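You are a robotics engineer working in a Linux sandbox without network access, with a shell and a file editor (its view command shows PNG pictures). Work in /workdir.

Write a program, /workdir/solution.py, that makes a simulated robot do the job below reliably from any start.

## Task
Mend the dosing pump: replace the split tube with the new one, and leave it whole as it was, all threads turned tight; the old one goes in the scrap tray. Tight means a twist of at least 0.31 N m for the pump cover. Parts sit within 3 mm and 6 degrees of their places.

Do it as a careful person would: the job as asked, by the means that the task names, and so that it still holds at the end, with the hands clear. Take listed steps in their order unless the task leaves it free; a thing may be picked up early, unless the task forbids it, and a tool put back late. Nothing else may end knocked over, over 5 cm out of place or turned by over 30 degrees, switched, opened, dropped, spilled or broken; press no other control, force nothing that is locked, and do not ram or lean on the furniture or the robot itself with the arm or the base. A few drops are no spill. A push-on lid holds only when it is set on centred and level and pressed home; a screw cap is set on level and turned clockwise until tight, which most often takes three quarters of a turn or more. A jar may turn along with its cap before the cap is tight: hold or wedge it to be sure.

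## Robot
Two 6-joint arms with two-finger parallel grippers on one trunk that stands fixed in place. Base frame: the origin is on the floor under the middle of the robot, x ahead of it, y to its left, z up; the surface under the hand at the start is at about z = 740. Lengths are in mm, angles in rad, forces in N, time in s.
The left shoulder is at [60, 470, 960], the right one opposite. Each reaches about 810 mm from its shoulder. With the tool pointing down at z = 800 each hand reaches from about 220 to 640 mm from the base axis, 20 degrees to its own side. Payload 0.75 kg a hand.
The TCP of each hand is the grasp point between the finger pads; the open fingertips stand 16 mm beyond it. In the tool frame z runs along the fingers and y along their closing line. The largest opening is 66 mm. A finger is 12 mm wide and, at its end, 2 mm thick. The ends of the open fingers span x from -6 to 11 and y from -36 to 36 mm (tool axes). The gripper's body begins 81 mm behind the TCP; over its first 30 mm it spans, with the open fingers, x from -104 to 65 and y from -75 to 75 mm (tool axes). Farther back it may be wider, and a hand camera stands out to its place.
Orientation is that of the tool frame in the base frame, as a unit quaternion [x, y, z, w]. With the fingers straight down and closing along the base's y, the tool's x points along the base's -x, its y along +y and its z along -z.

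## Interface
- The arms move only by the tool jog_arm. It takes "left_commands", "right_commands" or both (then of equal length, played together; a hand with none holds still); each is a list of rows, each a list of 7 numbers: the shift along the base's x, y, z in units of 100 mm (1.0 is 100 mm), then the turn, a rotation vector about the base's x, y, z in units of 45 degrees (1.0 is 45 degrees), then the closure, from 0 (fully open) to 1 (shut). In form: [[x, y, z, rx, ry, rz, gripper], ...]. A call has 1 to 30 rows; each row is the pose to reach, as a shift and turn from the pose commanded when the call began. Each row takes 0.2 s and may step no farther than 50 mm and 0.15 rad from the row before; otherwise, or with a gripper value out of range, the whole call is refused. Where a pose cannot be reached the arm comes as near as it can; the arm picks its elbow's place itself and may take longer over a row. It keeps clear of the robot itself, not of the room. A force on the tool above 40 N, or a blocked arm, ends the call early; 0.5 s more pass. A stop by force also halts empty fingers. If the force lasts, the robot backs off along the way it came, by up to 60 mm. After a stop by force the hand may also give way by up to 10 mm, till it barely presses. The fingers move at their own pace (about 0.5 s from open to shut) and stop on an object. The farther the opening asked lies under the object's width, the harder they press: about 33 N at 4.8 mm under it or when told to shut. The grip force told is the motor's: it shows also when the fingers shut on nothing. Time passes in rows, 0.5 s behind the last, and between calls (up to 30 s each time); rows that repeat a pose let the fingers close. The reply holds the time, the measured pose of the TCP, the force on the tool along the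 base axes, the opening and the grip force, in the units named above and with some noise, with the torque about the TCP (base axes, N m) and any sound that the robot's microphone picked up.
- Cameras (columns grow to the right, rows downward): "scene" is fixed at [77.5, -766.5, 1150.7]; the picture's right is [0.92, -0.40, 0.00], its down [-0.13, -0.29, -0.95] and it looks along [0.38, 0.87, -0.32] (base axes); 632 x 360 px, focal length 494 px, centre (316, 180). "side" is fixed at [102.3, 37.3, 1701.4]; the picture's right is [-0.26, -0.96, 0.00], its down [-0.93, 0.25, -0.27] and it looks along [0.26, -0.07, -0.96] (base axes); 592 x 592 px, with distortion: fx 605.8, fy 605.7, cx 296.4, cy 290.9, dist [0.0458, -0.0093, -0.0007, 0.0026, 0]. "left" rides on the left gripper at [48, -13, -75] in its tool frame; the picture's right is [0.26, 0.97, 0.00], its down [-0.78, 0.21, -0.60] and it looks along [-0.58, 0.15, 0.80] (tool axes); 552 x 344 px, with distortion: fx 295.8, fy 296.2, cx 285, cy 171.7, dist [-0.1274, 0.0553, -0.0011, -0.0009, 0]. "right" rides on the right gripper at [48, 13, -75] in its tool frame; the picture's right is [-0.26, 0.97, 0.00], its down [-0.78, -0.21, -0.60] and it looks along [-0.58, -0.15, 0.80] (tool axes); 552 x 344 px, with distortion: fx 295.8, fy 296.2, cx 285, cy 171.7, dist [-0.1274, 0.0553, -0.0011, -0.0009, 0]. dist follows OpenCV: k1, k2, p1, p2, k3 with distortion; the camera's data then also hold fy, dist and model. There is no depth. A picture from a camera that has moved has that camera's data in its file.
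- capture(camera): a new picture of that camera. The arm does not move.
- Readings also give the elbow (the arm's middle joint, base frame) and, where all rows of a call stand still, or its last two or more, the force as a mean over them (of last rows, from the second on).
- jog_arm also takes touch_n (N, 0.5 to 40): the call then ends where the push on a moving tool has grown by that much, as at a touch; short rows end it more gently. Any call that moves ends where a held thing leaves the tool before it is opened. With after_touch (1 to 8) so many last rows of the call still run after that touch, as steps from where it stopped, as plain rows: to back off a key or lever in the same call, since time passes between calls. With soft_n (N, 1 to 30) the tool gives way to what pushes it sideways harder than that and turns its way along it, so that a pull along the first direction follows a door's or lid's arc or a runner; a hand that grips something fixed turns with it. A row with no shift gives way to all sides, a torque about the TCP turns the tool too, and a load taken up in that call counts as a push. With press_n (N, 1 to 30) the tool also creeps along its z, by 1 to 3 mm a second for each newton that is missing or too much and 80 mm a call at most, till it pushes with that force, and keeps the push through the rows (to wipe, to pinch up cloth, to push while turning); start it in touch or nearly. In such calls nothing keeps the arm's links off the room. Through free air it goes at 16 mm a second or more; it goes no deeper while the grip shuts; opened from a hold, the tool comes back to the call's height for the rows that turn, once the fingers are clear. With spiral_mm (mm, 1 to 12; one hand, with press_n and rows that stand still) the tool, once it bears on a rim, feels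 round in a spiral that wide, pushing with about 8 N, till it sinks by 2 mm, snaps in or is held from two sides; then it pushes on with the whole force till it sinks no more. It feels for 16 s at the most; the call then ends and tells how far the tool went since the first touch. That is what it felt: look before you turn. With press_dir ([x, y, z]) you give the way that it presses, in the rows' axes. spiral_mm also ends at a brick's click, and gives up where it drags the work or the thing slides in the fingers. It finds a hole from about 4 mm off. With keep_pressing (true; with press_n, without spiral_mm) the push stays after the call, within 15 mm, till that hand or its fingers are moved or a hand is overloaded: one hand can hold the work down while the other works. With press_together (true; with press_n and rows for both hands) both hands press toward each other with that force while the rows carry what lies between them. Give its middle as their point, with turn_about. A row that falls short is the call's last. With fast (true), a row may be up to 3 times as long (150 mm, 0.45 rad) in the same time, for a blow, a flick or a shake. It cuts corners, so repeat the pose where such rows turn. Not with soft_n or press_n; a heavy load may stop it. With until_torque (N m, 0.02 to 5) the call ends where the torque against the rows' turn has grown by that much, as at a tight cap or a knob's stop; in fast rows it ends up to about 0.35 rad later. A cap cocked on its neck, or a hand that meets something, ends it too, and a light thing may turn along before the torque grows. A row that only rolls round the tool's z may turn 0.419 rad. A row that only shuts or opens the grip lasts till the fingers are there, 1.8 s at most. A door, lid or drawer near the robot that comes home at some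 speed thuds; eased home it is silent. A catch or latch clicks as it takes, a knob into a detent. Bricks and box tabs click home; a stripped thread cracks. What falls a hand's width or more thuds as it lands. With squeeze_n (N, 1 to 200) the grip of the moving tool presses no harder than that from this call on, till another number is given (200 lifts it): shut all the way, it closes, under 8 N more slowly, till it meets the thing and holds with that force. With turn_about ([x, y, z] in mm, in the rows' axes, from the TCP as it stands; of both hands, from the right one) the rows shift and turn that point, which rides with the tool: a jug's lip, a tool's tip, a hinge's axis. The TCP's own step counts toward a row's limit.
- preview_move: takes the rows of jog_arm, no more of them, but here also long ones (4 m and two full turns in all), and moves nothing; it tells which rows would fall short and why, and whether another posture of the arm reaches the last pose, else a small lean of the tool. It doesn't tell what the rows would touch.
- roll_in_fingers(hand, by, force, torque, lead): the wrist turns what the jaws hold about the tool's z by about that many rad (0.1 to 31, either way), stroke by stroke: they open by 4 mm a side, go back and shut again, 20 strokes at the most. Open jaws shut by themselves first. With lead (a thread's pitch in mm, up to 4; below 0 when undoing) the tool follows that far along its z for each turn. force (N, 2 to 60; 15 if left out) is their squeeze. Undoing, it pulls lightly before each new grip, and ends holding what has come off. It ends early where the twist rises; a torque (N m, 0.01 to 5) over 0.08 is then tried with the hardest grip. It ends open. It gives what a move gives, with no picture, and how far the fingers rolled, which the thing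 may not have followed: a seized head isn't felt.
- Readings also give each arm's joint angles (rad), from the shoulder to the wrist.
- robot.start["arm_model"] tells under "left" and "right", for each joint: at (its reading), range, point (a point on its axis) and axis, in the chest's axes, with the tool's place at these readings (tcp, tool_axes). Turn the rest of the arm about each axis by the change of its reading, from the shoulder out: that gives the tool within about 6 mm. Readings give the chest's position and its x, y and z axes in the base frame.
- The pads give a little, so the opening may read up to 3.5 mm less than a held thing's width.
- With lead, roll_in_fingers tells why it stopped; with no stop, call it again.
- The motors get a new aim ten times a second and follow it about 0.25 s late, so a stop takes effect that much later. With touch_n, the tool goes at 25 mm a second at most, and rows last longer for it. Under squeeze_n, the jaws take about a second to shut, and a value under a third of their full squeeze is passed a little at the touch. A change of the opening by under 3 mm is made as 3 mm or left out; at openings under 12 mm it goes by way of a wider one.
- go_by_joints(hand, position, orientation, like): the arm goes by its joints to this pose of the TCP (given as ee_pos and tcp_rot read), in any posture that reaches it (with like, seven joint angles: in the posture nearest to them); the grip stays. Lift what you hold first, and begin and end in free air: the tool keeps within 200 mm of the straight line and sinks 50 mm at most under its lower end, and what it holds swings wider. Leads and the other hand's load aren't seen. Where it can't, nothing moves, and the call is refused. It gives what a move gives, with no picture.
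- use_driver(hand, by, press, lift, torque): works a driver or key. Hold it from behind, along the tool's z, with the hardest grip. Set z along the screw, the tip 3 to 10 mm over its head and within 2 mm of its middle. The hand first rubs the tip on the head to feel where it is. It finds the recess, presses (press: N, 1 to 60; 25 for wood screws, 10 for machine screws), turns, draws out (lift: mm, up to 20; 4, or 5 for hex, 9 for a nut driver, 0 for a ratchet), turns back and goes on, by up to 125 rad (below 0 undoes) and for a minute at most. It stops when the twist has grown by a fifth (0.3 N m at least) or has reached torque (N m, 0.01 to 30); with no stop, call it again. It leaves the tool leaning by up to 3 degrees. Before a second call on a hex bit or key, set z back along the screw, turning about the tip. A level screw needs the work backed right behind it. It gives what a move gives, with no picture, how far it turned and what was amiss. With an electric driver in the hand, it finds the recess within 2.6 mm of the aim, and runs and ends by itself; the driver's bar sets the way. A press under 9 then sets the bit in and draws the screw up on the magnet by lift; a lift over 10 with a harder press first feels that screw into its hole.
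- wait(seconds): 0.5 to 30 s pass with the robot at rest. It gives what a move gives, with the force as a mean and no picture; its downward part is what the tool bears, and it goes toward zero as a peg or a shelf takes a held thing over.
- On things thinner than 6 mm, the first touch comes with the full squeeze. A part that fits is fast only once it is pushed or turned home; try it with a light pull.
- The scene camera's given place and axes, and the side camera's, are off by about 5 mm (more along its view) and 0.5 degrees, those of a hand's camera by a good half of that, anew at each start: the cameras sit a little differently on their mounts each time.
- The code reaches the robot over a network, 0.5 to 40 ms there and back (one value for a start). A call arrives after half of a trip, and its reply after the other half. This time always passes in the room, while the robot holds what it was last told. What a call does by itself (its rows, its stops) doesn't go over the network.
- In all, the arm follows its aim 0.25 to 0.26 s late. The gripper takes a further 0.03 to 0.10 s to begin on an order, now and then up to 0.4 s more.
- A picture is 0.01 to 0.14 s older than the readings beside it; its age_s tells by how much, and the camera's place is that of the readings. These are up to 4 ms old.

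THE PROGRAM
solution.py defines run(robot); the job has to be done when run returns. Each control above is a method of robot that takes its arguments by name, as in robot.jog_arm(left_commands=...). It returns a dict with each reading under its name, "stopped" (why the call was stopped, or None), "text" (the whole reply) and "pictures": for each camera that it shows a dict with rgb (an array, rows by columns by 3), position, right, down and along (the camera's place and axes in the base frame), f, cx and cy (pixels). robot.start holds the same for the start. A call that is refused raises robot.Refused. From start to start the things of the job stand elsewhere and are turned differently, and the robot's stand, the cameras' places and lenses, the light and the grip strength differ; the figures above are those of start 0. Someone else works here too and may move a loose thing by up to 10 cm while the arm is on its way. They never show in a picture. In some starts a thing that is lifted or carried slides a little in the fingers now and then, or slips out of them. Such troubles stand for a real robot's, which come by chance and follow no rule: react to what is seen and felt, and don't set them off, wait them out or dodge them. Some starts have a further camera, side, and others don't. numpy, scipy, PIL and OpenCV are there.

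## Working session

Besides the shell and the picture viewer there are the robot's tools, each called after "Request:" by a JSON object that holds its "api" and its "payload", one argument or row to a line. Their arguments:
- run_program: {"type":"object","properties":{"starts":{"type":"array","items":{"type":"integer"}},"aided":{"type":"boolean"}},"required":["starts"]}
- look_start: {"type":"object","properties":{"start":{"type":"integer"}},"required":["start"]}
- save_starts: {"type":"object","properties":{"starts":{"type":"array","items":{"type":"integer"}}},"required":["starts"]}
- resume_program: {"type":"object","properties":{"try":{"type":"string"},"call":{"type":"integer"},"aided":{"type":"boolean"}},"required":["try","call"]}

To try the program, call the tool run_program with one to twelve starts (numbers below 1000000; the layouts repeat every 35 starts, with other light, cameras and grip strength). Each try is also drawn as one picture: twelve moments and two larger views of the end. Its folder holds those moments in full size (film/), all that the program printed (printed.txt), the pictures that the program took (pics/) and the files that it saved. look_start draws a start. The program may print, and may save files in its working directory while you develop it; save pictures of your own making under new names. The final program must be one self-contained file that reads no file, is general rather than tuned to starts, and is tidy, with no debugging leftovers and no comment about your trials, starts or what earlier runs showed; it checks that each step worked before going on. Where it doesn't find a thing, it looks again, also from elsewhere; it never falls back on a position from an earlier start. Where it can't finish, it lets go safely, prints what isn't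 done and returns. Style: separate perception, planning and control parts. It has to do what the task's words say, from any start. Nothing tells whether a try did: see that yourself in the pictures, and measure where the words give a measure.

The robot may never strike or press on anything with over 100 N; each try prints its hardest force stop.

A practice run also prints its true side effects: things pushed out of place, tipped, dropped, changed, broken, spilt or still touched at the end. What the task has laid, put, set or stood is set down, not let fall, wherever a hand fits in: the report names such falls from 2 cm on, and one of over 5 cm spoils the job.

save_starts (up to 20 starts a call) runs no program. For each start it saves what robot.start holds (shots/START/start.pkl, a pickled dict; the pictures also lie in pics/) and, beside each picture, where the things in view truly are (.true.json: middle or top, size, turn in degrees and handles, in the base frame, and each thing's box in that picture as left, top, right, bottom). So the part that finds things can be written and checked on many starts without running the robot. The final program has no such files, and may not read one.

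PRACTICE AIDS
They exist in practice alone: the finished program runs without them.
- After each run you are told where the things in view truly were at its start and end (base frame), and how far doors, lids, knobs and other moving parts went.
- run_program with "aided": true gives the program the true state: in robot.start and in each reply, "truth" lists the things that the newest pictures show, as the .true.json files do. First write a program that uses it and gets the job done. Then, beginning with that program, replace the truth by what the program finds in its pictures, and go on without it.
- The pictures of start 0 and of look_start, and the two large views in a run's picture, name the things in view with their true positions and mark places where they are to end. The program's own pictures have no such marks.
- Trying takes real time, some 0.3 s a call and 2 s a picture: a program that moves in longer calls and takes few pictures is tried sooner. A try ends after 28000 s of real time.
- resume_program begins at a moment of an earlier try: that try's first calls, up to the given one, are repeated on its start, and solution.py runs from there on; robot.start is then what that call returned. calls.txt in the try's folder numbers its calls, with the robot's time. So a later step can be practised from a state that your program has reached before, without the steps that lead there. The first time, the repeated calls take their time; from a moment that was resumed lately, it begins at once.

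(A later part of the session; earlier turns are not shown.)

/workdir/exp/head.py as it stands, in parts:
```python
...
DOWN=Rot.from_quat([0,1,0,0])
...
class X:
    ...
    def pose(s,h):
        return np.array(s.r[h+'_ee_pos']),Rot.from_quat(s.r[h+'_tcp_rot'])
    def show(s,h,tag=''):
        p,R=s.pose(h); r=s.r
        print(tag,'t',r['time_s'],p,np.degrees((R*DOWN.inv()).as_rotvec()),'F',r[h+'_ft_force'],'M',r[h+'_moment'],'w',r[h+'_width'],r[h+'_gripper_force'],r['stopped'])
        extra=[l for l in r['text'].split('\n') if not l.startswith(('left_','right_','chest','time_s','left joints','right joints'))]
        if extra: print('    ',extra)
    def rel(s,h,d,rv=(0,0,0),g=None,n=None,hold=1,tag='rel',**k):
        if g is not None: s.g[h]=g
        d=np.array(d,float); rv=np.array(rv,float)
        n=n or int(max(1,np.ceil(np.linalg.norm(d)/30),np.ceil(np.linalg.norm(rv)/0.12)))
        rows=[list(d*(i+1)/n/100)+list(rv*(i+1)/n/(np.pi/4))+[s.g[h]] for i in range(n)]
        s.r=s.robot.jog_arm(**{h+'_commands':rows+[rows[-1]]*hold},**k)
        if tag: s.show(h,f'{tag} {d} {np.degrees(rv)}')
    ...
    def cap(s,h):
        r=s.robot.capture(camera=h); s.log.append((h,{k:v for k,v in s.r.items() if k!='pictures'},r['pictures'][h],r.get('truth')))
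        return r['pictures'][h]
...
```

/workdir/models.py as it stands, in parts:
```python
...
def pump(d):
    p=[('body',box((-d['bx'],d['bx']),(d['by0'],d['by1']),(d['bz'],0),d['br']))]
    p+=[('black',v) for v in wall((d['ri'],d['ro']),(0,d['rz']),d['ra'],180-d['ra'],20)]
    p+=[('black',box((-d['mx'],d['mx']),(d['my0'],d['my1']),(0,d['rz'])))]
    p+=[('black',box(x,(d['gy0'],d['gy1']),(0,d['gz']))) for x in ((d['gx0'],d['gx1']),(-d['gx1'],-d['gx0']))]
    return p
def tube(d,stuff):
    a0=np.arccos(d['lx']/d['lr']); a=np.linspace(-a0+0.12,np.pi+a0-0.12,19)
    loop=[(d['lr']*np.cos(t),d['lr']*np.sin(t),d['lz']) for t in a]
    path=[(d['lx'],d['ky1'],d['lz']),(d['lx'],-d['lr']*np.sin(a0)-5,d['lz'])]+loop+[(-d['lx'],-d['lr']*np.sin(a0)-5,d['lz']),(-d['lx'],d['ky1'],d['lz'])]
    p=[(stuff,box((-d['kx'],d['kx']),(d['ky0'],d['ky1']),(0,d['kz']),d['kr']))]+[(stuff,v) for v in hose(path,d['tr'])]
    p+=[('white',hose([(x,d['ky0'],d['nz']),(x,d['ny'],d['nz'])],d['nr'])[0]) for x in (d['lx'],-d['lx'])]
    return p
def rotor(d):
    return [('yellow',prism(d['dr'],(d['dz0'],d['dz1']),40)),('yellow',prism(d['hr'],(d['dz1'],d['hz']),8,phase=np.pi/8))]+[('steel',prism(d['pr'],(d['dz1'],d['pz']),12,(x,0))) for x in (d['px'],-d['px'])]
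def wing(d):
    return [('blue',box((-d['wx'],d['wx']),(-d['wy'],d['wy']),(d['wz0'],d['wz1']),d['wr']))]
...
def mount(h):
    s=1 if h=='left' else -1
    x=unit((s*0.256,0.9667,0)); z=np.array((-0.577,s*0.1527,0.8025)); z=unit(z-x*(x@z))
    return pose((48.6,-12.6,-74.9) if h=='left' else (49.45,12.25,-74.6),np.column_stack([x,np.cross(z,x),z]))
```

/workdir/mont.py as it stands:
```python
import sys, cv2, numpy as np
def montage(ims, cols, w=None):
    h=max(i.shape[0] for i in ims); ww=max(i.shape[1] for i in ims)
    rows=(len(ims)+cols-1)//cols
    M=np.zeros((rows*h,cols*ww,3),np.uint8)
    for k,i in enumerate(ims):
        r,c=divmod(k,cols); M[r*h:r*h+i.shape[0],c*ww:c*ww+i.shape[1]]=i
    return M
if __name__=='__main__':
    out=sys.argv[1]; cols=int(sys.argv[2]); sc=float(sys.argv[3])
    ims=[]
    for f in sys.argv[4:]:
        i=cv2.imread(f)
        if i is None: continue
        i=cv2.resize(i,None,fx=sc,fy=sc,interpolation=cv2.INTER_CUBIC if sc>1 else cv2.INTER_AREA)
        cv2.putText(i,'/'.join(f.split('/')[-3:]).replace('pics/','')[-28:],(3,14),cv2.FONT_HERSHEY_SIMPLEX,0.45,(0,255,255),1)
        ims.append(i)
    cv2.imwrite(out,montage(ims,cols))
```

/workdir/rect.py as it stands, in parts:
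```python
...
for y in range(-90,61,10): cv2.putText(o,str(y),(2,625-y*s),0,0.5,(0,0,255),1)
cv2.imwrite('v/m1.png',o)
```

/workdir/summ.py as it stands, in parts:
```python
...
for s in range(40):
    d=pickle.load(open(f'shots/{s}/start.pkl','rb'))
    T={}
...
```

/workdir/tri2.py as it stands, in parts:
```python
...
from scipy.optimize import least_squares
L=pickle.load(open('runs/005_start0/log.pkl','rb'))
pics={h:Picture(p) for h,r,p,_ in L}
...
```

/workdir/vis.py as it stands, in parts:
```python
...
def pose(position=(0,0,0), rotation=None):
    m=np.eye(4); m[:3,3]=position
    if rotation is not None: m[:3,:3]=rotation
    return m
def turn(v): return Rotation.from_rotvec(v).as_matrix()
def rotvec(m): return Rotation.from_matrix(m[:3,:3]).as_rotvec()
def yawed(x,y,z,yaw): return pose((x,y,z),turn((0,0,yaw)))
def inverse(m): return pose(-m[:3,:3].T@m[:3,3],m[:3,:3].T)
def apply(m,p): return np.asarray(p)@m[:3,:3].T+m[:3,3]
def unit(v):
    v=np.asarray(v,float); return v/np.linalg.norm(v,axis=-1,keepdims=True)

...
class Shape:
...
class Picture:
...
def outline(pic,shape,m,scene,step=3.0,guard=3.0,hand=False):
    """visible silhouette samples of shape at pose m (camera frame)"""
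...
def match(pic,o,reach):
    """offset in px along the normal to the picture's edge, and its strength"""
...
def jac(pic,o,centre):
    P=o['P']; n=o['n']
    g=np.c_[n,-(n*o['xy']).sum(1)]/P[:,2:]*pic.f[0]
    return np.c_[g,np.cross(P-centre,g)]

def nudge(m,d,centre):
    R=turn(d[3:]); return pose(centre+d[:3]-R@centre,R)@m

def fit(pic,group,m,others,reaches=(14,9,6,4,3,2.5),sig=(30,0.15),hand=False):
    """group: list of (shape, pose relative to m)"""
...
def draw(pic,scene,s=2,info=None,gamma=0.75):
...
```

```bash
cd /workdir; cat > fing.py <<'E'
import pickle,sys
from models import *
from mont import montage
d=dict(D); d.update(ftx0=-2.5,ftx1=7.5,fty=1.5,ftz=16,fbx0=-8,fbx1=18,fby=25,fby2=25,fiy=0,fiy2=0)
def finger(d,side):
    z=-40
    blade=np.array([(d['ftx0'],d['fiy'],d['ftz']),(d['ftx1'],d['fiy'],d['ftz']),(d['ftx0'],d['fty'],d['ftz']),(d['ftx1'],d['fty'],d['ftz']),(d['fbx0'],d['fiy2'],z),(d['fbx1'],d['fiy2']+8,z),(d['fbx0'],d['fby2'],z),(d['fbx1'],d['fby'],z)],float)
    return [('finger',blade*(1,side,1))]
KN=np.array([(x,y,z) for x,z in ((14,-30),(21,-37),(28,-45),(30,-52),(27,-60),(20,-72),(-10,-72),(-10,-36)) for y in (7,25)]+[(-10,0,-38),(-10,0,-72),(8,0,-40)],float)
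KNs={s:Shape([('finger',KN*(1,s,1))]) for s in (1,-1)}
obs=[]
for s in range(40):
    r=pickle.load(open(f'shots/{s}/start.pkl','rb'))
    for h in ('left','right'): obs.append([(s,h),Picture(r['pictures'][h]),66])
L=pickle.load(open('runs/005_start0/log.pkl','rb'))
W=[66,49.5,33,19.8,11.9,0,66]*2
for (h,r,p,_),w in zip(L,W):
    if w>0: obs.append([(0,h),Picture(p),w])
keys=sorted({o[0] for o in obs}); M={k:inverse(mount(k[1])) for k in keys}
names=['ftx0','ftx1','fty','ftz','fbx0','fbx1','fby','fiy','fiy2']
for it,reach in enumerate([24,24,20,16,12,8,6,4,3,3,3]):
    S={s:Shape(finger(d,s)) for s in (1,-1)}
    dV={s:[ (np.vstack([v for _,v in finger({**d,n:d[n]+0.01},s)])-S[s].verts)/0.01 for n in names] for s in (1,-1)}
    rows=[];
    for key,pic,w in obs:
        m=M[key]; sc=[(S[s],m@pose((0,s*w/2,0))) for s in (1,-1)]; kn=[(KNs[s],m@pose((0,s*w/2,0))) for s in (1,-1)]
        for s,(sh,mm) in zip((1,-1),sc):
            o=outline(pic,sh,mm,sc+kn,hand=True,step=4)
            if not len(o['P']): continue
            off,st=match(pic,o,reach); J=jac(pic,o,m[:3,3])
            e=sh.ends[o['e']]
            Jd=np.stack([(J[:,:3]*((dv[e[:,0]]*(1-o['t'][:,None])+dv[e[:,1]]*o['t'][:,None])@mm[:3,:3].T)).sum(1) for dv in dV[s]],1)
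            rows.append((keys.index(key),J,Jd,off,np.clip((st-0.02)/0.1,0,1)*(1 if w==66 else 3)))
    n=6*len(keys)+len(names); x=np.zeros(n)
    for sc in np.geomspace(reach,max(0.6,reach/5),6):
        H=np.zeros((n,n)); b=np.zeros(n); rs=[]
        for k,J,Jd,off,w0 in rows:
            idx=np.r_[6*k:6*k+6,n-len(names):n]; A=np.c_[J,Jd]; r=off-A@x[idx]; w=w0/(1+(r/sc)**2)**2; rs.append(r)
            H[np.ix_(idx,idx)]+=(A*w[:,None]).T@A/4; b[idx]+=(A*w[:,None]).T@off/4
        for k,key in enumerate(keys):
            m0=inverse(mount(key[1])); dr=np.r_[M[key][:3,3]-m0[:3,3],rotvec(M[key]@inverse(m0))]
            P=np.diag(1/np.repeat([3,0.008],3)**2); H[6*k:6*k+6,6*k:6*k+6]+=P; b[6*k:6*k+6]-=P@dr
        H[-len(names):,-len(names):]+=np.eye(len(names))*(1e4 if it<1 else 0.01)
        x=np.linalg.solve(H,b)
    for k,key in enumerate(keys): M[key]=nudge(M[key],x[6*k:6*k+6],M[key][:3,3])
    for n_,v in zip(names,x[-len(names):]): d[n_]+=v
    rs=np.concatenate(rs); print(reach,{n:round(float(d[n]),2) for n in names},np.median(abs(rs)),(abs(rs)<1).mean())
E_=np.array([np.r_[(inverse(M[k])@inverse(mount(k[1])))[:3,3],np.degrees(rotvec(inverse(M[k])@inverse(mount(k[1]))))] for k in keys])
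print(E_[:12],E_.mean(0),E_.std(0),abs(E_).max(0))
ims=[]
for key,pic,w in obs[:2]+obs[-11:-7]+obs[-5:-1]+obs[8:10]:
    m=M[key]; ims.append(draw(pic,[(q[s],m@pose((0,s*w/2,0))) for s in (1,-1) for q in (S,KNs)],1))
cv2.imwrite('v/m1.png',montage(ims,3))
pickle.dump(M,open('mounts.pkl','wb'))
E
time python3 fing.py
```

```text
24 {'ftx0': -2.47, 'ftx1': 7.47, 'fty': 1.49, 'ftz': 15.96, 'fbx0': -8.11, 'fbx1': 18.1, 'fby': 25.03, 'fiy': 0.14, 'fiy2': -0.13} 0.7043399899809479 0.5952752128552584
24 {'ftx0': 0.1, 'ftx1': 9.57, 'fty': 1.6, 'ftz': 14.66, 'fbx0': -17.23, 'fbx1': 20.54, 'fby': 25.18, 'fiy': -0.37, 'fiy2': 4.02} 0.1694814564550204 0.9206327925995442
20 {'ftx0': -0.79, 'ftx1': 9.14, 'fty': 1.82, 'ftz': 16.99, 'fbx0': -21.23, 'fbx1': 20.42, 'fby': 26.9, 'fiy': 0.03, 'fiy2': 5.66} 0.11405082011041243 0.9555494354172405
16 {'ftx0': -0.83, 'ftx1': 9.11, 'fty': 1.89, 'ftz': 17.78, 'fbx0': -21.78, 'fbx1': 20.52, 'fby': 27.32, 'fiy': 0.05, 'fiy2': 5.86} 0.1067146328645989 0.9613578138343296
12 {'ftx0': -0.84, 'ftx1': 9.11, 'fty': 1.89, 'ftz': 17.04, 'fbx0': -21.48, 'fbx1': 20.39, 'fby': 26.95, 'fiy': 0.05, 'fiy2': 5.77} 0.10124366521516236 0.9674715309995783
8 {'ftx0': -0.84, 'ftx1': 9.12, 'fty': 1.88, 'ftz': 16.51, 'fbx0': -21.24, 'fbx1': 20.29, 'fby': 26.72, 'fiy': 0.05, 'fiy2': 5.7} 0.09542504548909689 0.9752427702486394
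6 {'ftx0': -0.84, 'ftx1': 9.11, 'fty': 1.88, 'ftz': 16.52, 'fbx0': -21.25, 'fbx1': 20.3, 'fby': 26.73, 'fiy': 0.05, 'fiy2': 5.7} 0.09329815038550021 0.9788220078676511
4 {'ftx0': -0.84, 'ftx1': 9.1, 'fty': 1.91, 'ftz': 16.11, 'fbx0': -21.06, 'fbx1': 20.24, 'fby': 26.48, 'fiy': 0.06, 'fiy2': 5.64} 0.0920458386078333 0.9837249407199827
3 {'ftx0': -0.84, 'ftx1': 9.09, 'fty': 1.92, 'ftz': 16.16, 'fbx0': -21.06, 'fbx1': 20.26, 'fby': 26.48, 'fiy': 0.06, 'fiy2': 5.63} 0.08997820983427895 0.9862365357414863
3 {'ftx0': -0.84, 'ftx1': 9.1, 'fty': 1.91, 'ftz': 16.18, 'fbx0': -21.07, 'fbx1': 20.26, 'fby': 26.49, 'fiy': 0.06, 'fiy2': 5.64} 0.09023086837321104 0.9863036034567096
3 {'ftx0': -0.85, 'ftx1': 9.09, 'fty': 1.92, 'ftz': 16.12, 'fbx0': -21.04, 'fbx1': 20.25, 'fby': 26.45, 'fiy': 0.06, 'fiy2': 5.63} 0.08989320442421389 0.9863080684596577
[[ 3.22  0.07 -1.31 -0.09  0.2  -0.28]
 [-3.22 -2.01  0.49  0.07 -0.04  0.15]
 [-0.14 -1.35 -1.5   0.05 -0.13 -0.25]
 [-3.37  0.87  3.17  0.01  0.22 -0.05]
 [ 0.92 -2.76 -1.23 -0.01  0.02  0.02]
 [-0.15 -0.11 -3.25 -0.14  0.    0.16]
 [-0.38  1.77  0.31  0.02  0.12 -0.24]
 [-0.51 -1.03  1.2   0.13  0.14 -0.03]
 [-0.57 -1.4   1.08  0.01 -0.04 -0.17]
 [ 4.25  1.26 -6.7   0.14  0.18 -0.05]
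 [ 2.58  0.72  5.58  0.    0.07  0.28]
 [-3.05  2.76  0.34  0.06  0.03  0.02]] [-0.    0.12  0.15 -0.01  0.   -0.01] [2.6  1.95 3.02 0.12 0.15 0.16] [6.3  4.68 7.68 0.31 0.42 0.45]
real	0m9.531s
user	0m8.781s
sys	0m0.549s
```

View /workdir/v/m1.png

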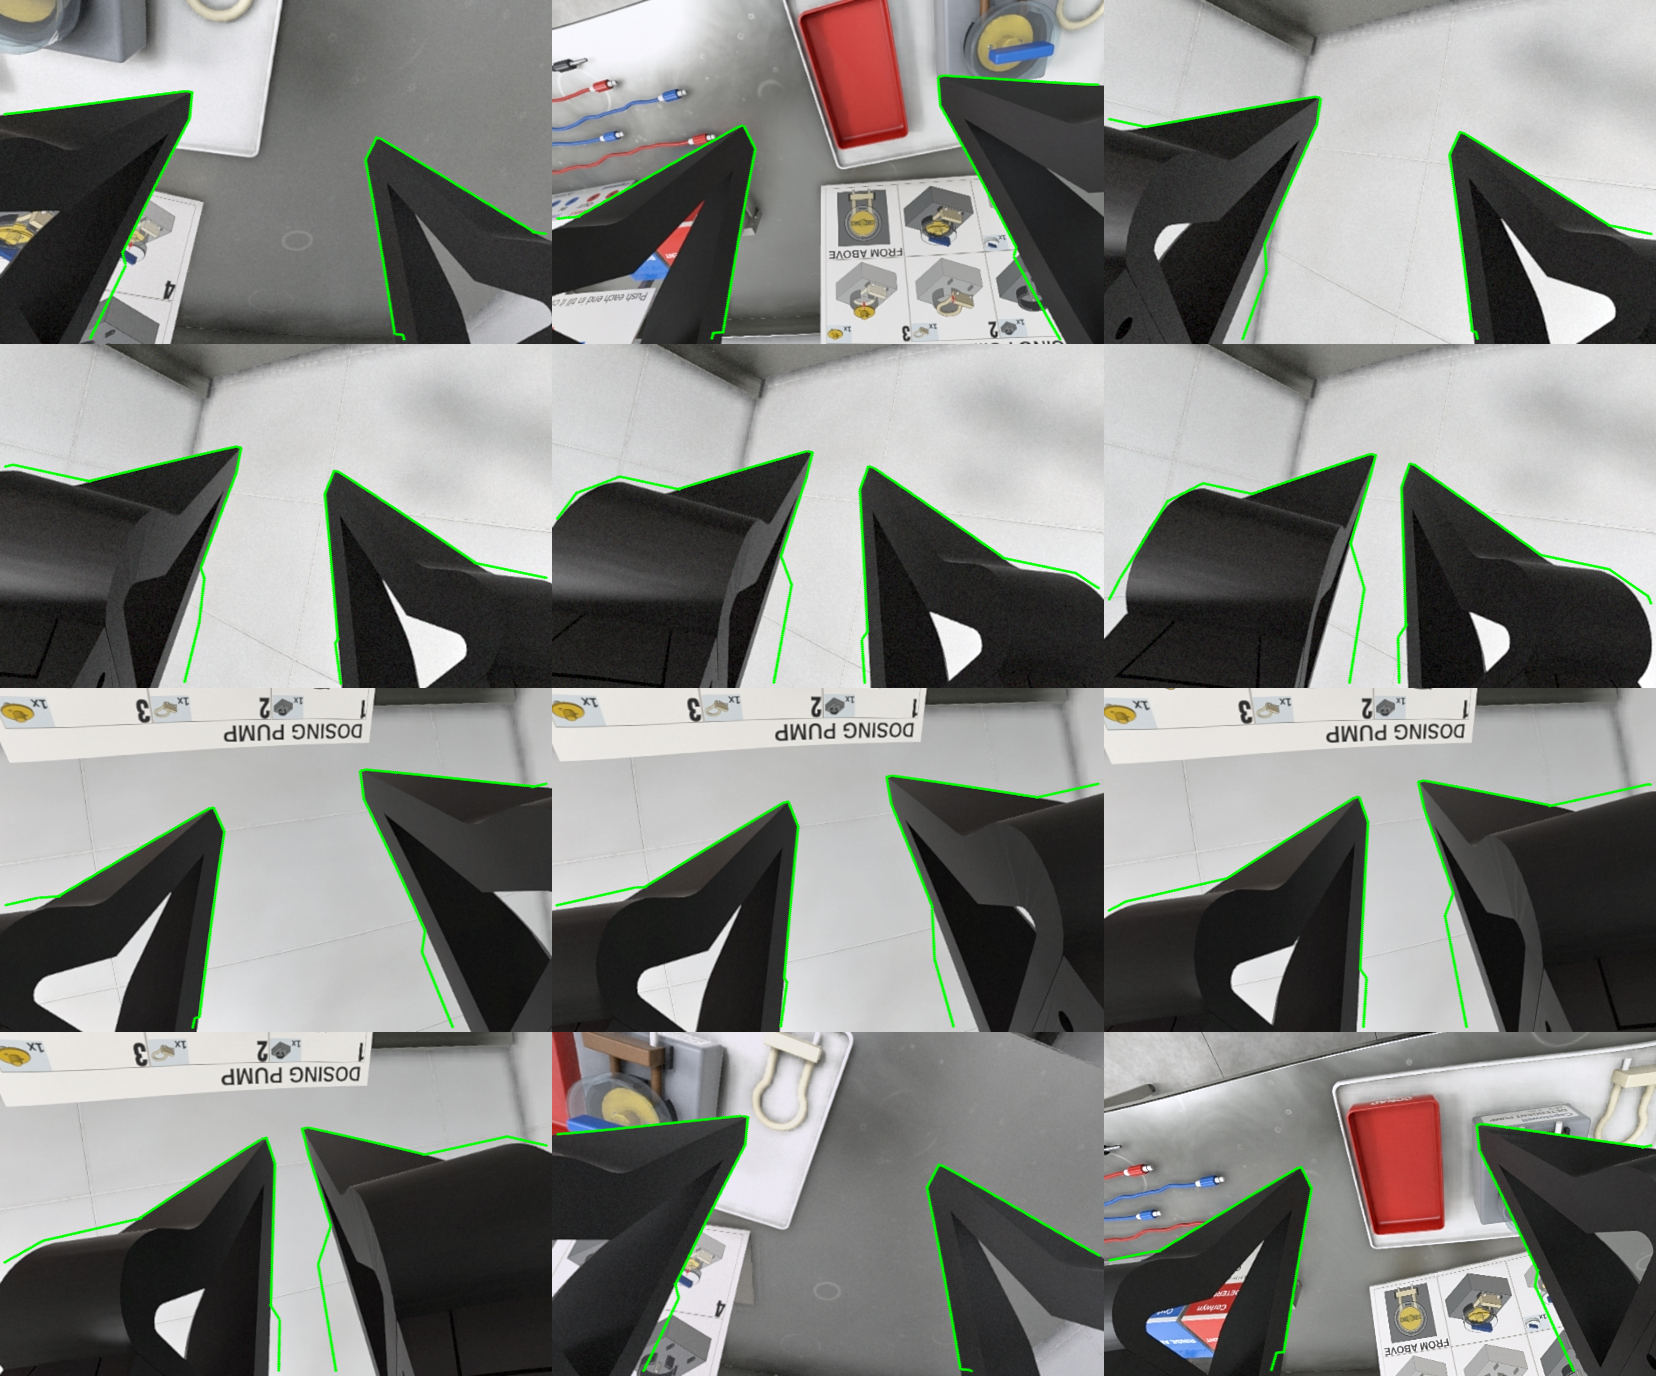

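```bash
cd /workdir; cat >> models.py <<'E'
def blade(side):
    return [('finger',np.array([(-0.85,0.06,16.1),(9.1,0.06,16.1),(-0.85,1.92,16.1),(9.1,1.92,16.1),(-21.05,5.63,-40),(20.25,13.6,-40),(-21.05,25,-40),(20.25,26.45,-40)])*(1,side,1))]
KN=np.array([(x,y,z) for x,z in ((14,-30),(21,-37),(28,-45),(30,-52),(27,-60),(20,-72),(-10,-72),(-10,-36)) for y in (9,25)]+[(-25,6,-42),(-25,8,-72),(8,5.5,-40)],float)
BL={s:Shape(blade(s)) for s in (1,-1)}; KNs={s:Shape([('finger',KN*(1,s,1))]) for s in (1,-1)}
def hand(m,w): return [(q[s],m@pose((0,s*w/2,0))) for s in (1,-1) for q in (BL,KNs)]
def calib(pic,h,w=66):
    m=inverse(mount(h))
    kn=[(KNs[s],m@pose((0,s*w/2,0))) for s in (1,-1)]
    for rs in ((30,24,18,12),(8,5,3,3)):
        kn=[(KNs[s],m@pose((0,s*w/2,0))) for s in (1,-1)]
        m,inf=fit(pic,[(BL[s],pose((0,s*w/2,0))) for s in (1,-1)],m,kn,rs,(4,0.006),hand=True)
    return inverse(m),inf
E
cat > pf.py <<'E'
import pickle,sys
from models import *
from mont import montage
d=dict(D)
L=pickle.load(open('runs/004_start0/log.pkl','rb'))[7:]
pics=[Picture(p) for _,_,p,_ in L]
Mt,inf=calib(pics[0],'right'); print(Mt,inf['good'])
W=yawed(370,-15,805,np.radians(-90.6))
S=[Shape(pump(d)),Shape(tube(d,'brown')),Shape(rotor(d)),Shape(wing(d))]
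H=hand(inverse(Mt),66); ims=[];out=[]
corr=np.eye(4)
for (h,r,p,_),pic in zip(L,pics):
    tool=pic.pose@inverse(mount(h))
    m0=inverse(tool@Mt)@W
    m,inf=fit(pic,[(s,np.eye(4)) for s in S],m0,H,(40,30,20,14,9,6,4,3))
    true=W@inverse(m)@inverse(Mt)
    print(round(inf['good'],2),inf['n'],round(inf['rms'],2),'dpos',true[:3,3]-tool[:3,3],'drot',np.degrees(rotvec(true@inverse(tool))),r['right_joint angles'])
    ims.append(draw(pic,[(s,m) for s in S]+H,1.15)); out.append(m)
pickle.dump(out,open('pf.pkl','wb'))
cv2.imwrite('v/m1.png',montage(ims,3))
E
time python3 pf.py
```

```text
[[ -0.26  -0.77  -0.58  46.35]
 [  0.97  -0.21  -0.16  10.59]
 [  0.    -0.6    0.8  -74.15]
 [  0.     0.     0.     1.  ]] 0.9725085910652921
0.77 481 0.42 dpos [ 4.34 -4.37 -2.75] drot [-1.41  0.59  1.94] [1.073, 0.607, 0.0, 0.864, -0.002, 1.667, 1.073]
0.71 576 0.52 dpos [ 4.38 -5.54 -3.49] drot [-1.12  0.67  1.95] [1.031, 0.658, 0.0, 1.019, 0.007, 1.464, 1.037]
0.49 714 0.5 dpos [ 3.95 -5.14 -1.78] drot [-1.87  0.87  1.79] [1.051, 0.677, 0.0, 1.155, 0.0, 1.316, 1.045]
0.56 683 0.57 dpos [ 4.09 -6.71 -1.39] drot [-2.23  0.51  1.45] [1.293, 0.532, 0.0, 1.492, -0.393, 1.049, 1.478]
0.56 517 0.54 dpos [ 4.8  -6.42 -3.45] drot [-2.61 -1.8   0.6 ] [1.386, 0.613, 0.0, 1.602, -0.759, 0.965, 1.84]
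0.61 523 0.55 dpos [ 4.05 -2.9  -1.48] drot [-1.8   0.93  1.7 ] [1.007, 0.422, 0.0, 1.354, 0.002, 1.368, 0.222]
0.45 612 0.59 dpos [ 4.11 -8.02 -2.2 ] drot [-1.74  0.76  3.16] [1.042, 0.346, 0.0, 1.857, -0.155, 0.614, 0.367]
0.6 551 0.58 dpos [ 1.66 -2.3  -2.12] drot [-1.52  0.95  1.61] [0.813, 0.417, 0.0, 1.531, 0.138, 1.063, -0.822]
0.48 440 0.54 dpos [ 0.03 -3.46 -3.21] drot [ 1.89 -0.33  1.74] [0.63, 0.396, 0.0, 1.957, 1.079, 0.632, -1.791]
0.58 613 0.55 dpos [ 2.27 -1.81 -3.81] drot [-1.58  0.48  1.91] [0.925, 0.613, 0.0, 1.1, -0.003, 1.429, -0.642]
0.64 609 0.52 dpos [ 2.62 -3.62 -3.88] drot [-1.32  0.7   1.75] [0.976, 0.775, 0.0, 0.874, -0.003, 1.496, -0.593]
0.55 484 0.53 dpos [ 0.16 -3.78 -3.48] drot [-1.17  0.73  0.84] [0.892, 0.75, 0.0, 0.958, 0.003, 1.436, -1.464]
0.4 607 0.42 dpos [-4.68 -2.99 -2.64] drot [-2.15 -4.28  2.21] [0.89, 0.744, 0.0, 0.93, 0.003, 1.466, -2.258]
real	0m5.615s
user	0m9.794s
sys	0m0.294s
```

View /workdir/v/m1.png

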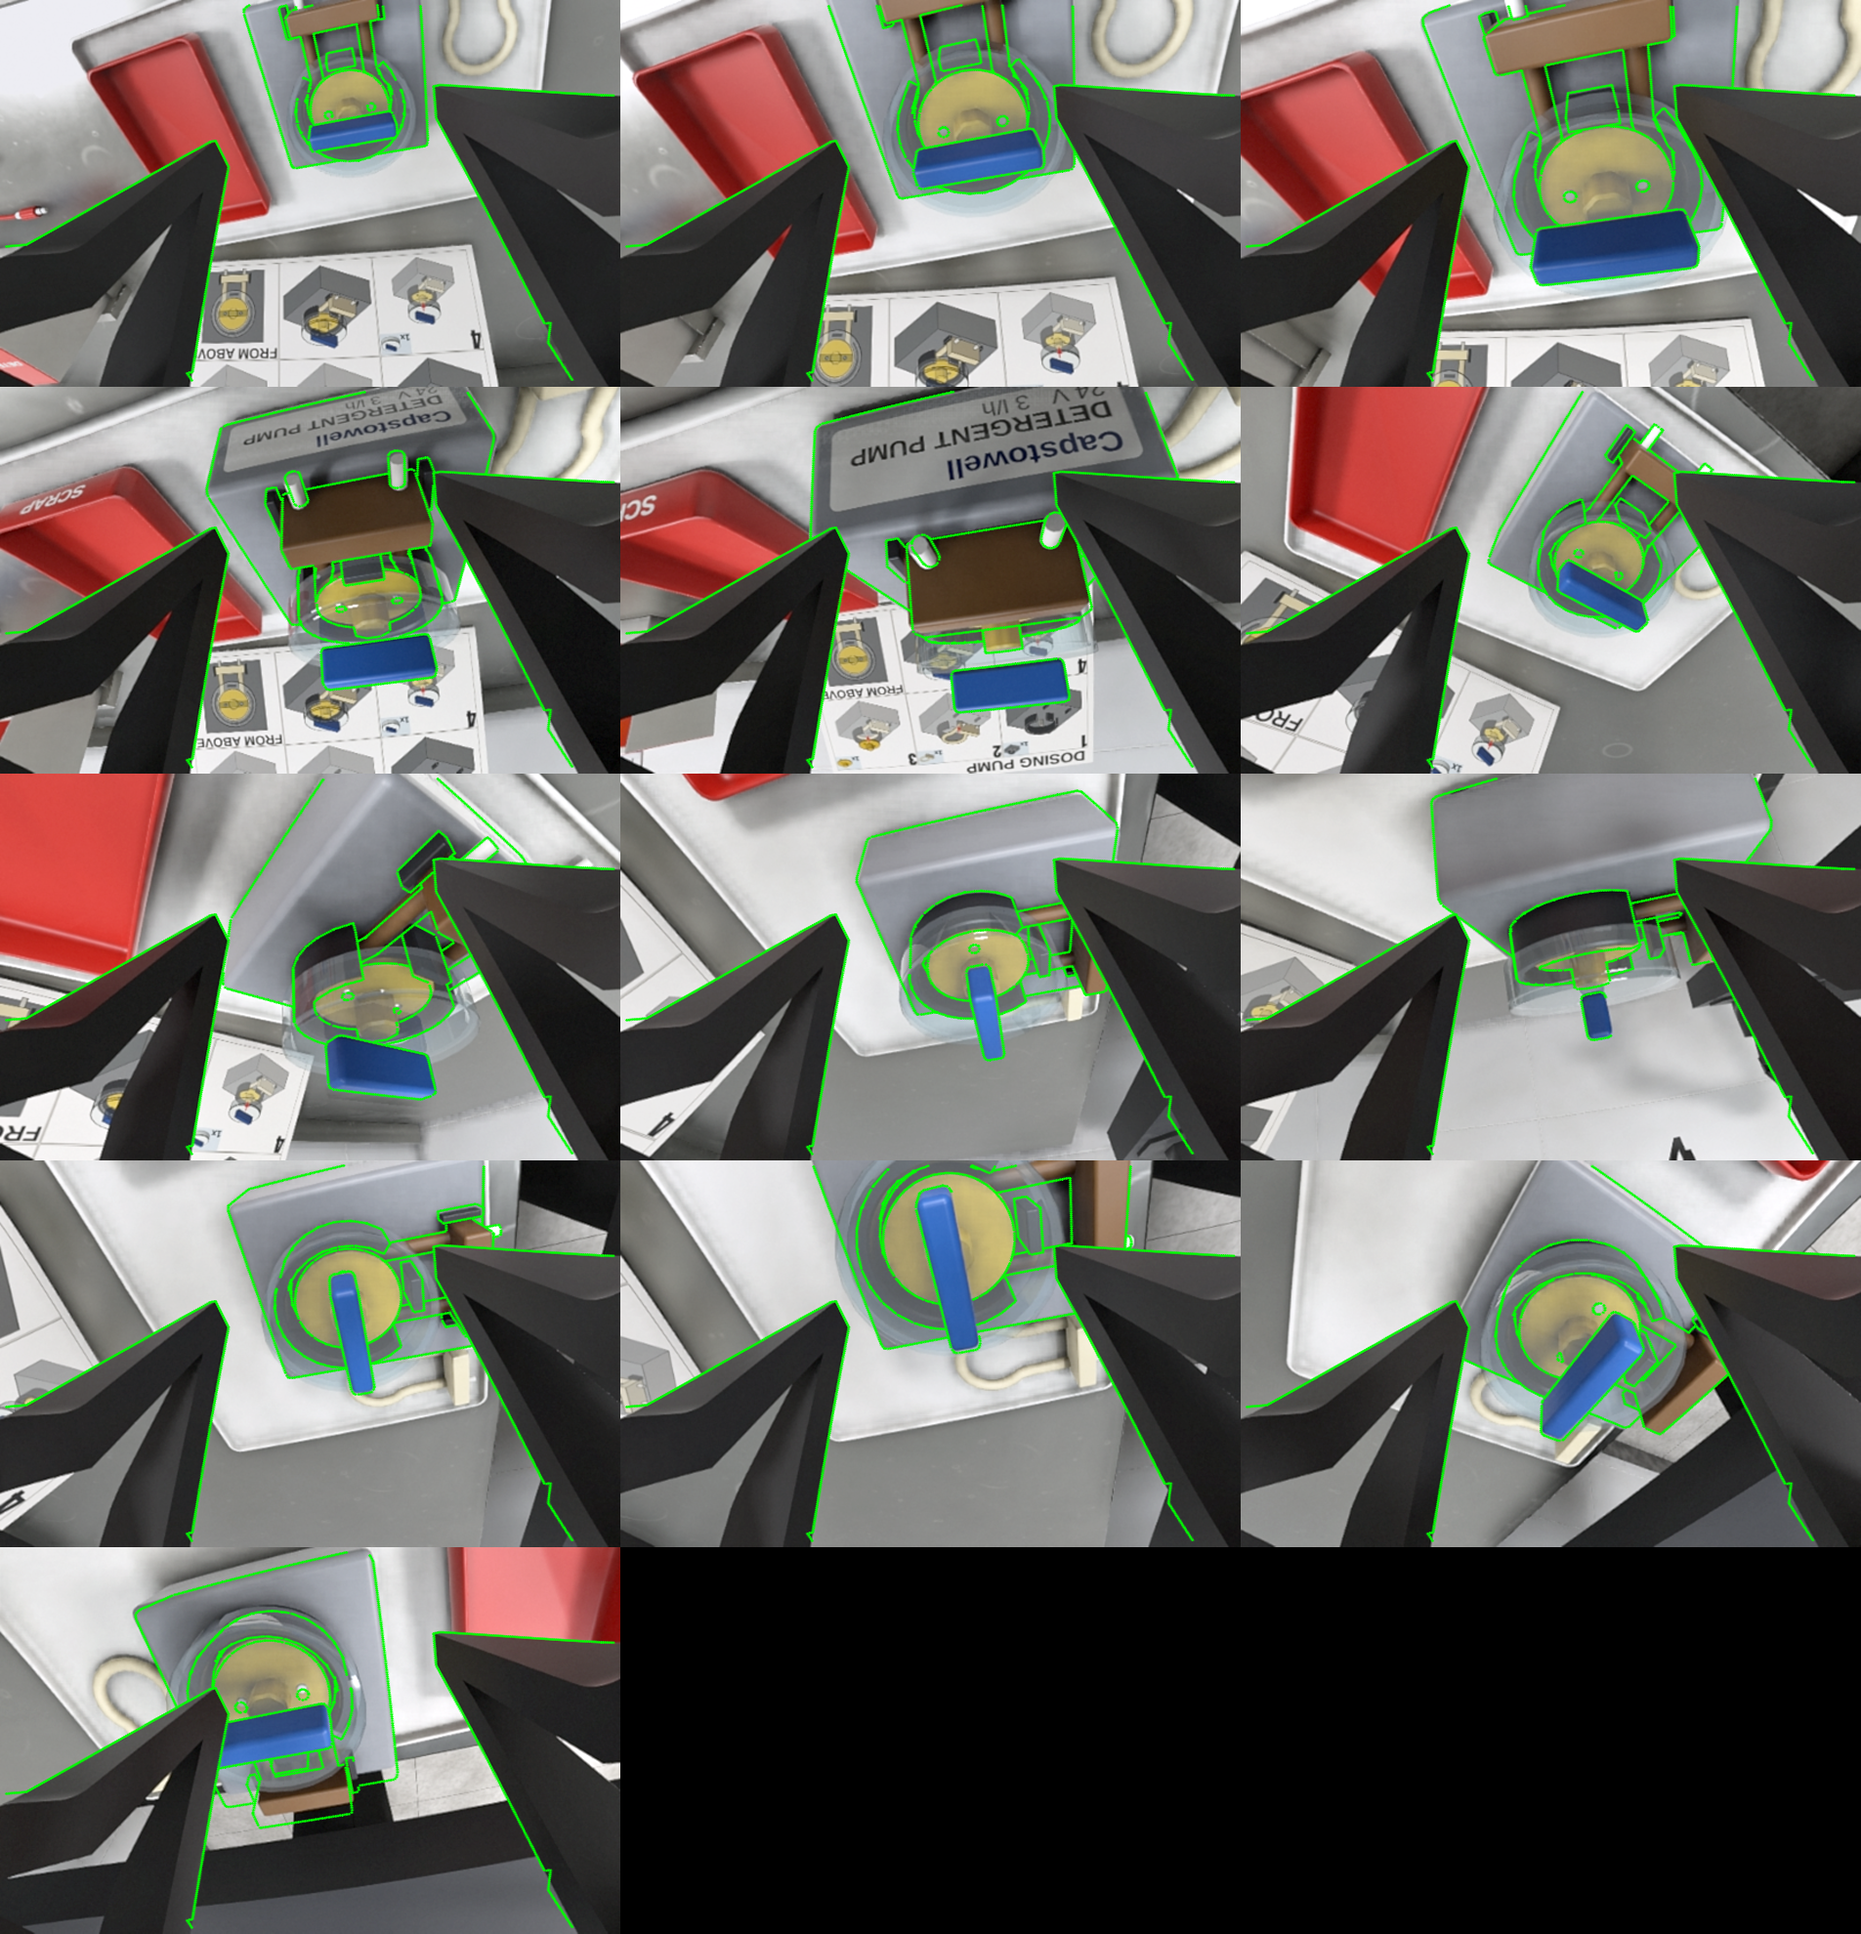

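```bash
cd /workdir; cat exp/head.py - > solution.py <<'E'
def run(robot):
    x=X(robot); rng=np.random.default_rng(1); data={'start':{k:v for k,v in robot.start.items() if k!='pictures'}}
    for h,s in (('right',-1),('left',1)):
        p,R=x.pose(h); rec=[]
        def go(P,Q,**k):
            nonlocal p,R
            x.rel(h,P-p,(Q*R.inv()).as_rotvec(),tag=None,**k); p,R=P,Q
            rec.append((p.copy(),R.as_matrix(),{k:v for k,v in x.r.items() if k not in('pictures','truth')},k))
        for c in ([400,s*40,930],[330,s*130,930]):
            c=np.array(c,float)
            go(c+[-30,s*40,40],DOWN); go(c,DOWN)
            for i in range(45):
                sc=[2,5,12][i%3]
                go(np.clip(p+rng.normal(size=3)*sc,c-20,c+20),Rot.from_rotvec(np.clip((R*DOWN.inv()).as_rotvec()+rng.normal(size=3)*sc/300,-0.06,0.06))*DOWN,hold=[0,1,3][(i//3)%3])
        go(np.array([300,s*330,1050.]),DOWN)
        data[h]=rec
    pickle.dump(data,open('log.pkl','wb'))
E
```

```text
(no output)
```

Request:
{"api": "run_program", "payload": {
  "starts": [0,1,2]
}}

```text
start 0: the program ran to its end; ended at 198 s after 190 calls; force stops 0; side effects: none; picture: runs/006_start0/film.png
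truly, at the start (base frame, mm): dosing pump middle [355.0, -15.0, 789.0], turned -91.0 degrees; new tube middle [329.0, 113.0, 760.0], turned -88.0 degrees; pump rotor middle [370.0, -15.0, 825.0], turned -91.0 degrees; pump cover middle [370.0, -15.0, 849.0], turned -91.0 degrees; split tube middle [342.0, -14.0, 822.0], turned -91.0 degrees; scrap tray top [397.0, -193.0, 749.0], turned -88.0 degrees; service tray middle [402.0, -45.0, 748.0], turned -88.0 degrees; scrap tray middle [397.0, -193.0, 760.0], turned -88.0 degrees
truly, at the end (base frame, mm): dosing pump middle [355.0, -15.0, 789.0], turned -91.0 degrees; new tube middle [329.0, 113.0, 760.0], turned -88.0 degrees; pump rotor middle [370.0, -15.0, 825.0], turned -91.0 degrees; pump cover middle [370.0, -15.0, 849.0], turned -91.0 degrees; split tube middle [342.0, -14.0, 822.0], turned -91.0 degrees; scrap tray top [397.0, -193.0, 749.0], turned -88.0 degrees; scrap tray middle [397.0, -193.0, 760.0], turned -88.0 degrees; blue coupling middle [361.0, -491.0, 748.0], turned 0.0 degrees; red coupling middle [447.0, -481.0, 748.0], turned 0.0 degrees; detergent pack middle [565.0, -504.0, 822.0], turned -90.0 degrees; red coupling middle [318.0, -601.0, 748.0], turned 0.0 degrees; service tray middle [402.0, -45.0, 748.0], turned -88.0 degrees; black plug middle [275.0, -633.0, 748.0], turned -180.0 degrees; rinse aid pack middle [565.0, -605.0, 822.0], turned -90.0 degrees

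start 1: the program ran to its end; ended at 194 s after 190 calls; force stops 0; side effects: none; picture: runs/006_start1/film.png
truly, at the start (base frame, mm): dosing pump middle [433.0, -14.0, 789.0], turned -95.0 degrees; new tube middle [373.0, 136.0, 760.0], turned -90.0 degrees; pump rotor middle [448.0, -15.0, 825.0], turned -95.0 degrees; pump cover middle [448.0, -15.0, 849.0], turned -95.0 degrees; split tube middle [420.0, -13.0, 822.0], turned -95.0 degrees; scrap tray top [429.0, -172.0, 749.0], turned -90.0 degrees; scrap tray middle [429.0, -172.0, 760.0], turned -90.0 degrees; service tray middle [440.0, -24.0, 748.0], turned -90.0 degrees; blue coupling middle [411.0, -441.0, 748.0], turned 0.0 degrees; red coupling middle [497.0, -431.0, 748.0], turned 0.0 degrees; detergent pack middle [614.0, -454.0, 822.0], turned -90.0 degrees
truly, at the end (base frame, mm): dosing pump middle [433.0, -14.0, 789.0], turned -95.0 degrees; new tube middle [373.0, 136.0, 760.0], turned -90.0 degrees; pump rotor middle [448.0, -15.0, 825.0], turned -95.0 degrees; pump cover middle [448.0, -15.0, 849.0], turned -95.0 degrees; split tube middle [420.0, -13.0, 822.0], turned -95.0 degrees; scrap tray top [429.0, -172.0, 749.0], turned -90.0 degrees; blue coupling middle [411.0, -441.0, 748.0], turned 0.0 degrees; scrap tray middle [429.0, -172.0, 760.0], turned -90.0 degrees; red coupling middle [497.0, -431.0, 748.0], turned 0.0 degrees; red coupling middle [368.0, -551.0, 748.0], turned 0.0 degrees; black plug middle [325.0, -583.0, 748.0], turned 180.0 degrees; detergent pack middle [614.0, -454.0, 822.0], turned -90.0 degrees

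start 2: the program ran to its end; ended at 196 s after 190 calls; force stops 0; side effects: none; picture: runs/006_start2/film.png
truly, at the start (base frame, mm): dosing pump middle [437.0, 28.0, 789.0], turned -74.0 degrees; new tube middle [453.0, 175.0, 760.0], turned -102.0 degrees; pump rotor middle [452.0, 32.0, 825.0], turned -74.0 degrees; pump cover middle [452.0, 32.0, 849.0], turned -74.0 degrees; split tube middle [425.0, 25.0, 822.0], turned -74.0 degrees; scrap tray top [428.0, -126.0, 749.0], turned -91.0 degrees; scrap tray middle [428.0, -126.0, 760.0], turned -91.0 degrees; service tray middle [441.0, 22.0, 748.0], turned -91.0 degrees
truly, at the end (base frame, mm): dosing pump middle [437.0, 28.0, 789.0], turned -74.0 degrees; new tube middle [453.0, 175.0, 760.0], turned -102.0 degrees; pump rotor middle [452.0, 32.0, 825.0], turned -74.0 degrees; pump cover middle [452.0, 32.0, 849.0], turned -74.0 degrees; split tube middle [425.0, 25.0, 822.0], turned -74.0 degrees; scrap tray top [428.0, -126.0, 749.0], turned -91.0 degrees; blue coupling middle [411.0, -441.0, 748.0], turned 0.0 degrees; red coupling middle [497.0, -431.0, 748.0], turned 0.0 degrees; scrap tray middle [428.0, -126.0, 760.0], turned -91.0 degrees; red coupling middle [368.0, -551.0, 748.0], turned 0.0 degrees; black plug middle [325.0, -583.0, 748.0], turned 180.0 degrees; detergent pack middle [614.0, -454.0, 822.0], turned -90.0 degrees; blue coupling middle [454.0, -601.0, 748.0], turned 0.0 degrees
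```

```bash
cd /workdir; python3 -c "import matplotlib; print(matplotlib.__version__)"; cat > kin.py <<'E'
from vis import *
class Kin:
    def __init__(s,start,h):
        m=start['arm_model'][h]; k=[i for i,a in enumerate(m['axis']) if np.any(a)]; s.k=k
        s.at=np.array(m['at'])[k]; s.point=np.array(m['point'])[k]+start['chest position']; s.axis=unit(np.array(m['axis'])[k]); s.range=np.array(m['range'])[k]
        u,_,vt=np.linalg.svd(np.array(m['tool_axes']).T); s.tool=pose(np.array(m['tcp'])+start['chest position'],u@vt)
    def fk(s,q):
        m=np.eye(4); A=[];P=[]
        for p,a,d in zip(s.point,s.axis,q-s.at):
            A.append(m[:3,:3]@a); P.append(apply(m,p)); R=turn(a*d); m=m@pose(p-R@p,R)
        m=m@s.tool; A=np.array(A)
        return m,np.vstack([np.cross(A,m[:3,3]-np.array(P)).T,A.T])
    def ik(s,T,q):
        q=q.copy()
        for i in range(30):
            m,J=s.fk(q); e=np.r_[T[:3,3]-m[:3,3],rotvec(T@inverse(m))*200]; J=J*np.repeat([1,200],3)[:,None]
            q+=np.linalg.solve(J.T@J+np.eye(6)*4,J.T@e)
        return q
def toolpose(r,h): return pose(r[h+'_ee_pos'],Rotation.from_quat(r[h+'_tcp_rot']).as_matrix())
E
cat > fr.py <<'E'
import pickle
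from kin import *
from mont import montage
def plot(xs,ys,title):
    im=np.full((230,300,3),255,np.uint8); X=np.abs(xs).max()*1.1; Y=np.abs(ys).max()*1.1
    cv2.line(im,(150,0),(150,230),(200,200,200)); cv2.line(im,(0,115),(300,115),(200,200,200)); cv2.rectangle(im,(0,0),(299,229),(0,0,0))
    for k,(x,y) in enumerate(zip(xs,ys)): cv2.circle(im,(int(150+x/X*150),int(115-y/Y*115)),2,(200,0,0) if k<47 else (0,0,200),-1)
    cv2.putText(im,f'{title} X{X:.1f} Y{Y:.2f}',(3,12),0,0.4,(0,0,0)); return im
ims=[]
for s in (0,1,2):
    d=pickle.load(open(f'runs/006_start{s}/log.pkl','rb'))
    for h in ('right','left'):
        K=Kin(d['start'],h); rec=d[h]
        Q=np.array([np.array(r[h+'_joint angles'])[K.k] for _,_,r,_ in rec])
        e=np.array([np.r_[K.fk(q)[0][:3,3]-r[h+'_ee_pos'],np.degrees(rotvec(K.fk(q)[0]@inverse(toolpose(r,h))))] for q,(_,_,r,_) in zip(Q,rec)])
        print(s,h,'fk err',e.mean(0),e.std(0))
        QC=np.array([K.ik(pose(p,R),q) for q,(p,R,_,_) in zip(Q,rec)])
        tau=np.array([K.fk(q)[1].T@np.r_[np.array(r[h+'_ft_force'])/1000,r[h+'_moment']] for q,(_,_,r,_) in zip(Q,rec)])
        err=(QC-Q)*1000
        for j in range(6):
            a=np.polyfit(err[:,j],tau[:,j],1); print('   j',j,'K',round(a[0]*1000,1),'off',round(a[1],2),'res',round(np.std(tau[:,j]-np.polyval(a,err[:,j])),3),'err pct',np.percentile(err[:,j],[2,15,50,85,98]))
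        if h=='right' or s==0:
            ims+=[plot(np.clip(np.diff(Q[:,j])*1000,-40,40),err[1:,j],f'{s}{h} j{j} err vs dq') for j in range(6)]
            ims+=[plot(err[1:,j],tau[1:,j],f'tau vs err') for j in range(6)]
cv2.imwrite('v/m1.png',montage(ims,6))
E
python3 fr.py
```

```text
0 right fk err [ 0.09 -0.08  0.01  0.   -0.01 -0.01] [0.31 0.28 0.33 0.06 0.06 0.07]
   j 0 K -43.7 off -0.02 res 0.258 err pct [-6.02 -4.46  1.02  4.07  6.31]
   j 1 K 36.7 off 0.25 res 0.879 err pct [-15.09  -9.06   6.12  15.65  24.94]
   j 2 K -120.7 off -3.05 res 2.334 err pct [-55.73 -37.79 -25.88 -15.22  -7.17]
   j 3 K -4.1 off -0.02 res 0.15 err pct [-9.02 -3.21 -0.58  2.66  5.93]
   j 4 K 38.9 off -0.52 res 2.015 err pct [-0.98  6.05 10.63 21.03 28.79]
   j 5 K -15.3 off -0.03 res 0.054 err pct [-9.81 -7.42 -1.8   4.93  7.44]
0 left fk err [-0.08 -0.05 -0.1   0.    0.   -0.  ] [0.28 0.26 0.35 0.08 0.06 0.07]
   j 0 K -44.4 off -0.03 res 0.226 err pct [-8.81 -6.46 -1.82  3.45  6.12]
   j 1 K 59.2 off 0.5 res 0.987 err pct [-21.99 -14.31  -2.66   9.97  14.28]
   j 2 K -202.6 off -2.08 res 2.456 err pct [-33.67 -21.35 -10.9    0.88   6.18]
   j 3 K -8.7 off 0.06 res 0.139 err pct [-1.45  0.42  3.49  6.24  9.07]
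   j 4 K 53.8 off -0.15 res 2.452 err pct [-9.69 -6.47  0.13  8.34 18.56]
   j 5 K -11.3 off -0.03 res 0.056 err pct [-10.78  -8.74  -4.36   2.82   6.31]
1 right fk err [-0.02  0.02  0.04  0.02 -0.01 -0.  ] [0.28 0.23 0.3  0.06 0.06 0.06]
   j 0 K -24.9 off -0.09 res 0.245 err pct [-9.07 -5.76  0.82  3.59  5.49]
   j 1 K 38.2 off 0.44 res 0.837 err pct [-19.5  -15.01   1.21  12.92  18.92]
   j 2 K -151.8 off -2.59 res 2.269 err pct [-45.98 -28.   -18.64  -3.7    4.12]
   j 3 K -12.1 off 0.03 res 0.148 err pct [-1.58  0.86  4.93  8.79 11.58]
   j 4 K 47.7 off -0.54 res 2.17 err pct [-3.98  1.21  8.04 16.76 24.22]
   j 5 K -12.3 off -0.05 res 0.067 err pct [-15.53 -10.14  -3.88   4.19   7.09]
1 left fk err [ 0.02  0.01  0.1  -0.   -0.01 -0.  ] [0.27 0.26 0.37 0.07 0.06 0.06]
   j 0 K -41.0 off 0.08 res 0.273 err pct [-4.79 -3.    1.46  5.67  9.01]
   j 1 K 46.6 off 0.14 res 0.956 err pct [-17.3   -9.34   5.82  18.5   27.6 ]
   j 2 K -129.8 off -3.1 res 2.368 err pct [-59.36 -38.71 -23.35  -9.21  -3.86]
   j 3 K -10.8 off -0.03 res 0.15 err pct [-11.57  -8.63  -5.13  -1.55   0.7 ]
   j 4 K 67.7 off -0.58 res 2.234 err pct [-5.57 -0.2   4.99 17.06 26.8 ]
   j 5 K -12.5 off 0.03 res 0.058 err pct [-10.72  -5.77   0.31   7.28  11.55]
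2 right fk err [-0.09  0.13 -0.22  0.   -0.01  0.  ] [0.26 0.27 0.31 0.06 0.07 0.06]
   j 0 K -26.2 off -0.08 res 0.285 err pct [-7.03 -4.07  1.2   4.63  6.41]
   j 1 K 31.3 off 0.17 res 0.905 err pct [-15.48  -8.29   5.9   19.41  25.5 ]
   j 2 K -153.2 off -3.16 res 2.233 err pct [-49.95 -31.98 -20.13  -9.97  -2.87]
   j 3 K -6.5 off -0.04 res 0.141 err pct [-7.65 -4.93 -1.44  1.88  4.03]
   j 4 K 35.3 off -0.5 res 2.073 err pct [-4.2   2.23  8.75 17.34 26.99]
   j 5 K -12.1 off -0.01 res 0.054 err pct [-9.46 -6.11 -0.5   5.1   9.67]
2 left fk err [-0.1   0.16 -0.16  0.   -0.    0.  ] [0.36 0.25 0.38 0.07 0.07 0.06]
   j 0 K -46.7 off 0.05 res 0.275 err pct [-6.71 -4.67  0.42  6.07  8.54]
   j 1 K 42.8 off 0.32 res 0.875 err pct [-15.49 -10.12   4.1   16.67  20.08]
   j 2 K -146.4 off -3.29 res 2.222 err pct [-45.47 -39.44 -23.54  -9.44  -1.91]
   j 3 K -0.9 off 0.01 res 0.173 err pct [-9.13 -6.71 -3.76 -0.09  2.41]
   j 4 K 67.0 off -1.04 res 2.143 err pct [ 0.93  7.14 14.88 24.26 28.9 ]
   j 5 K -13.6 off 0.02 res 0.057 err pct [-6.84 -4.95  0.67  7.75 11.66]Traceback (most recent call last):
  File "<string>", line 1, in <module>
    import matplotlib; print(matplotlib.__version__)
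    ^^^^^^^^^^^^^^^^^
ModuleNotFoundError: No module named 'matplotlib'
```

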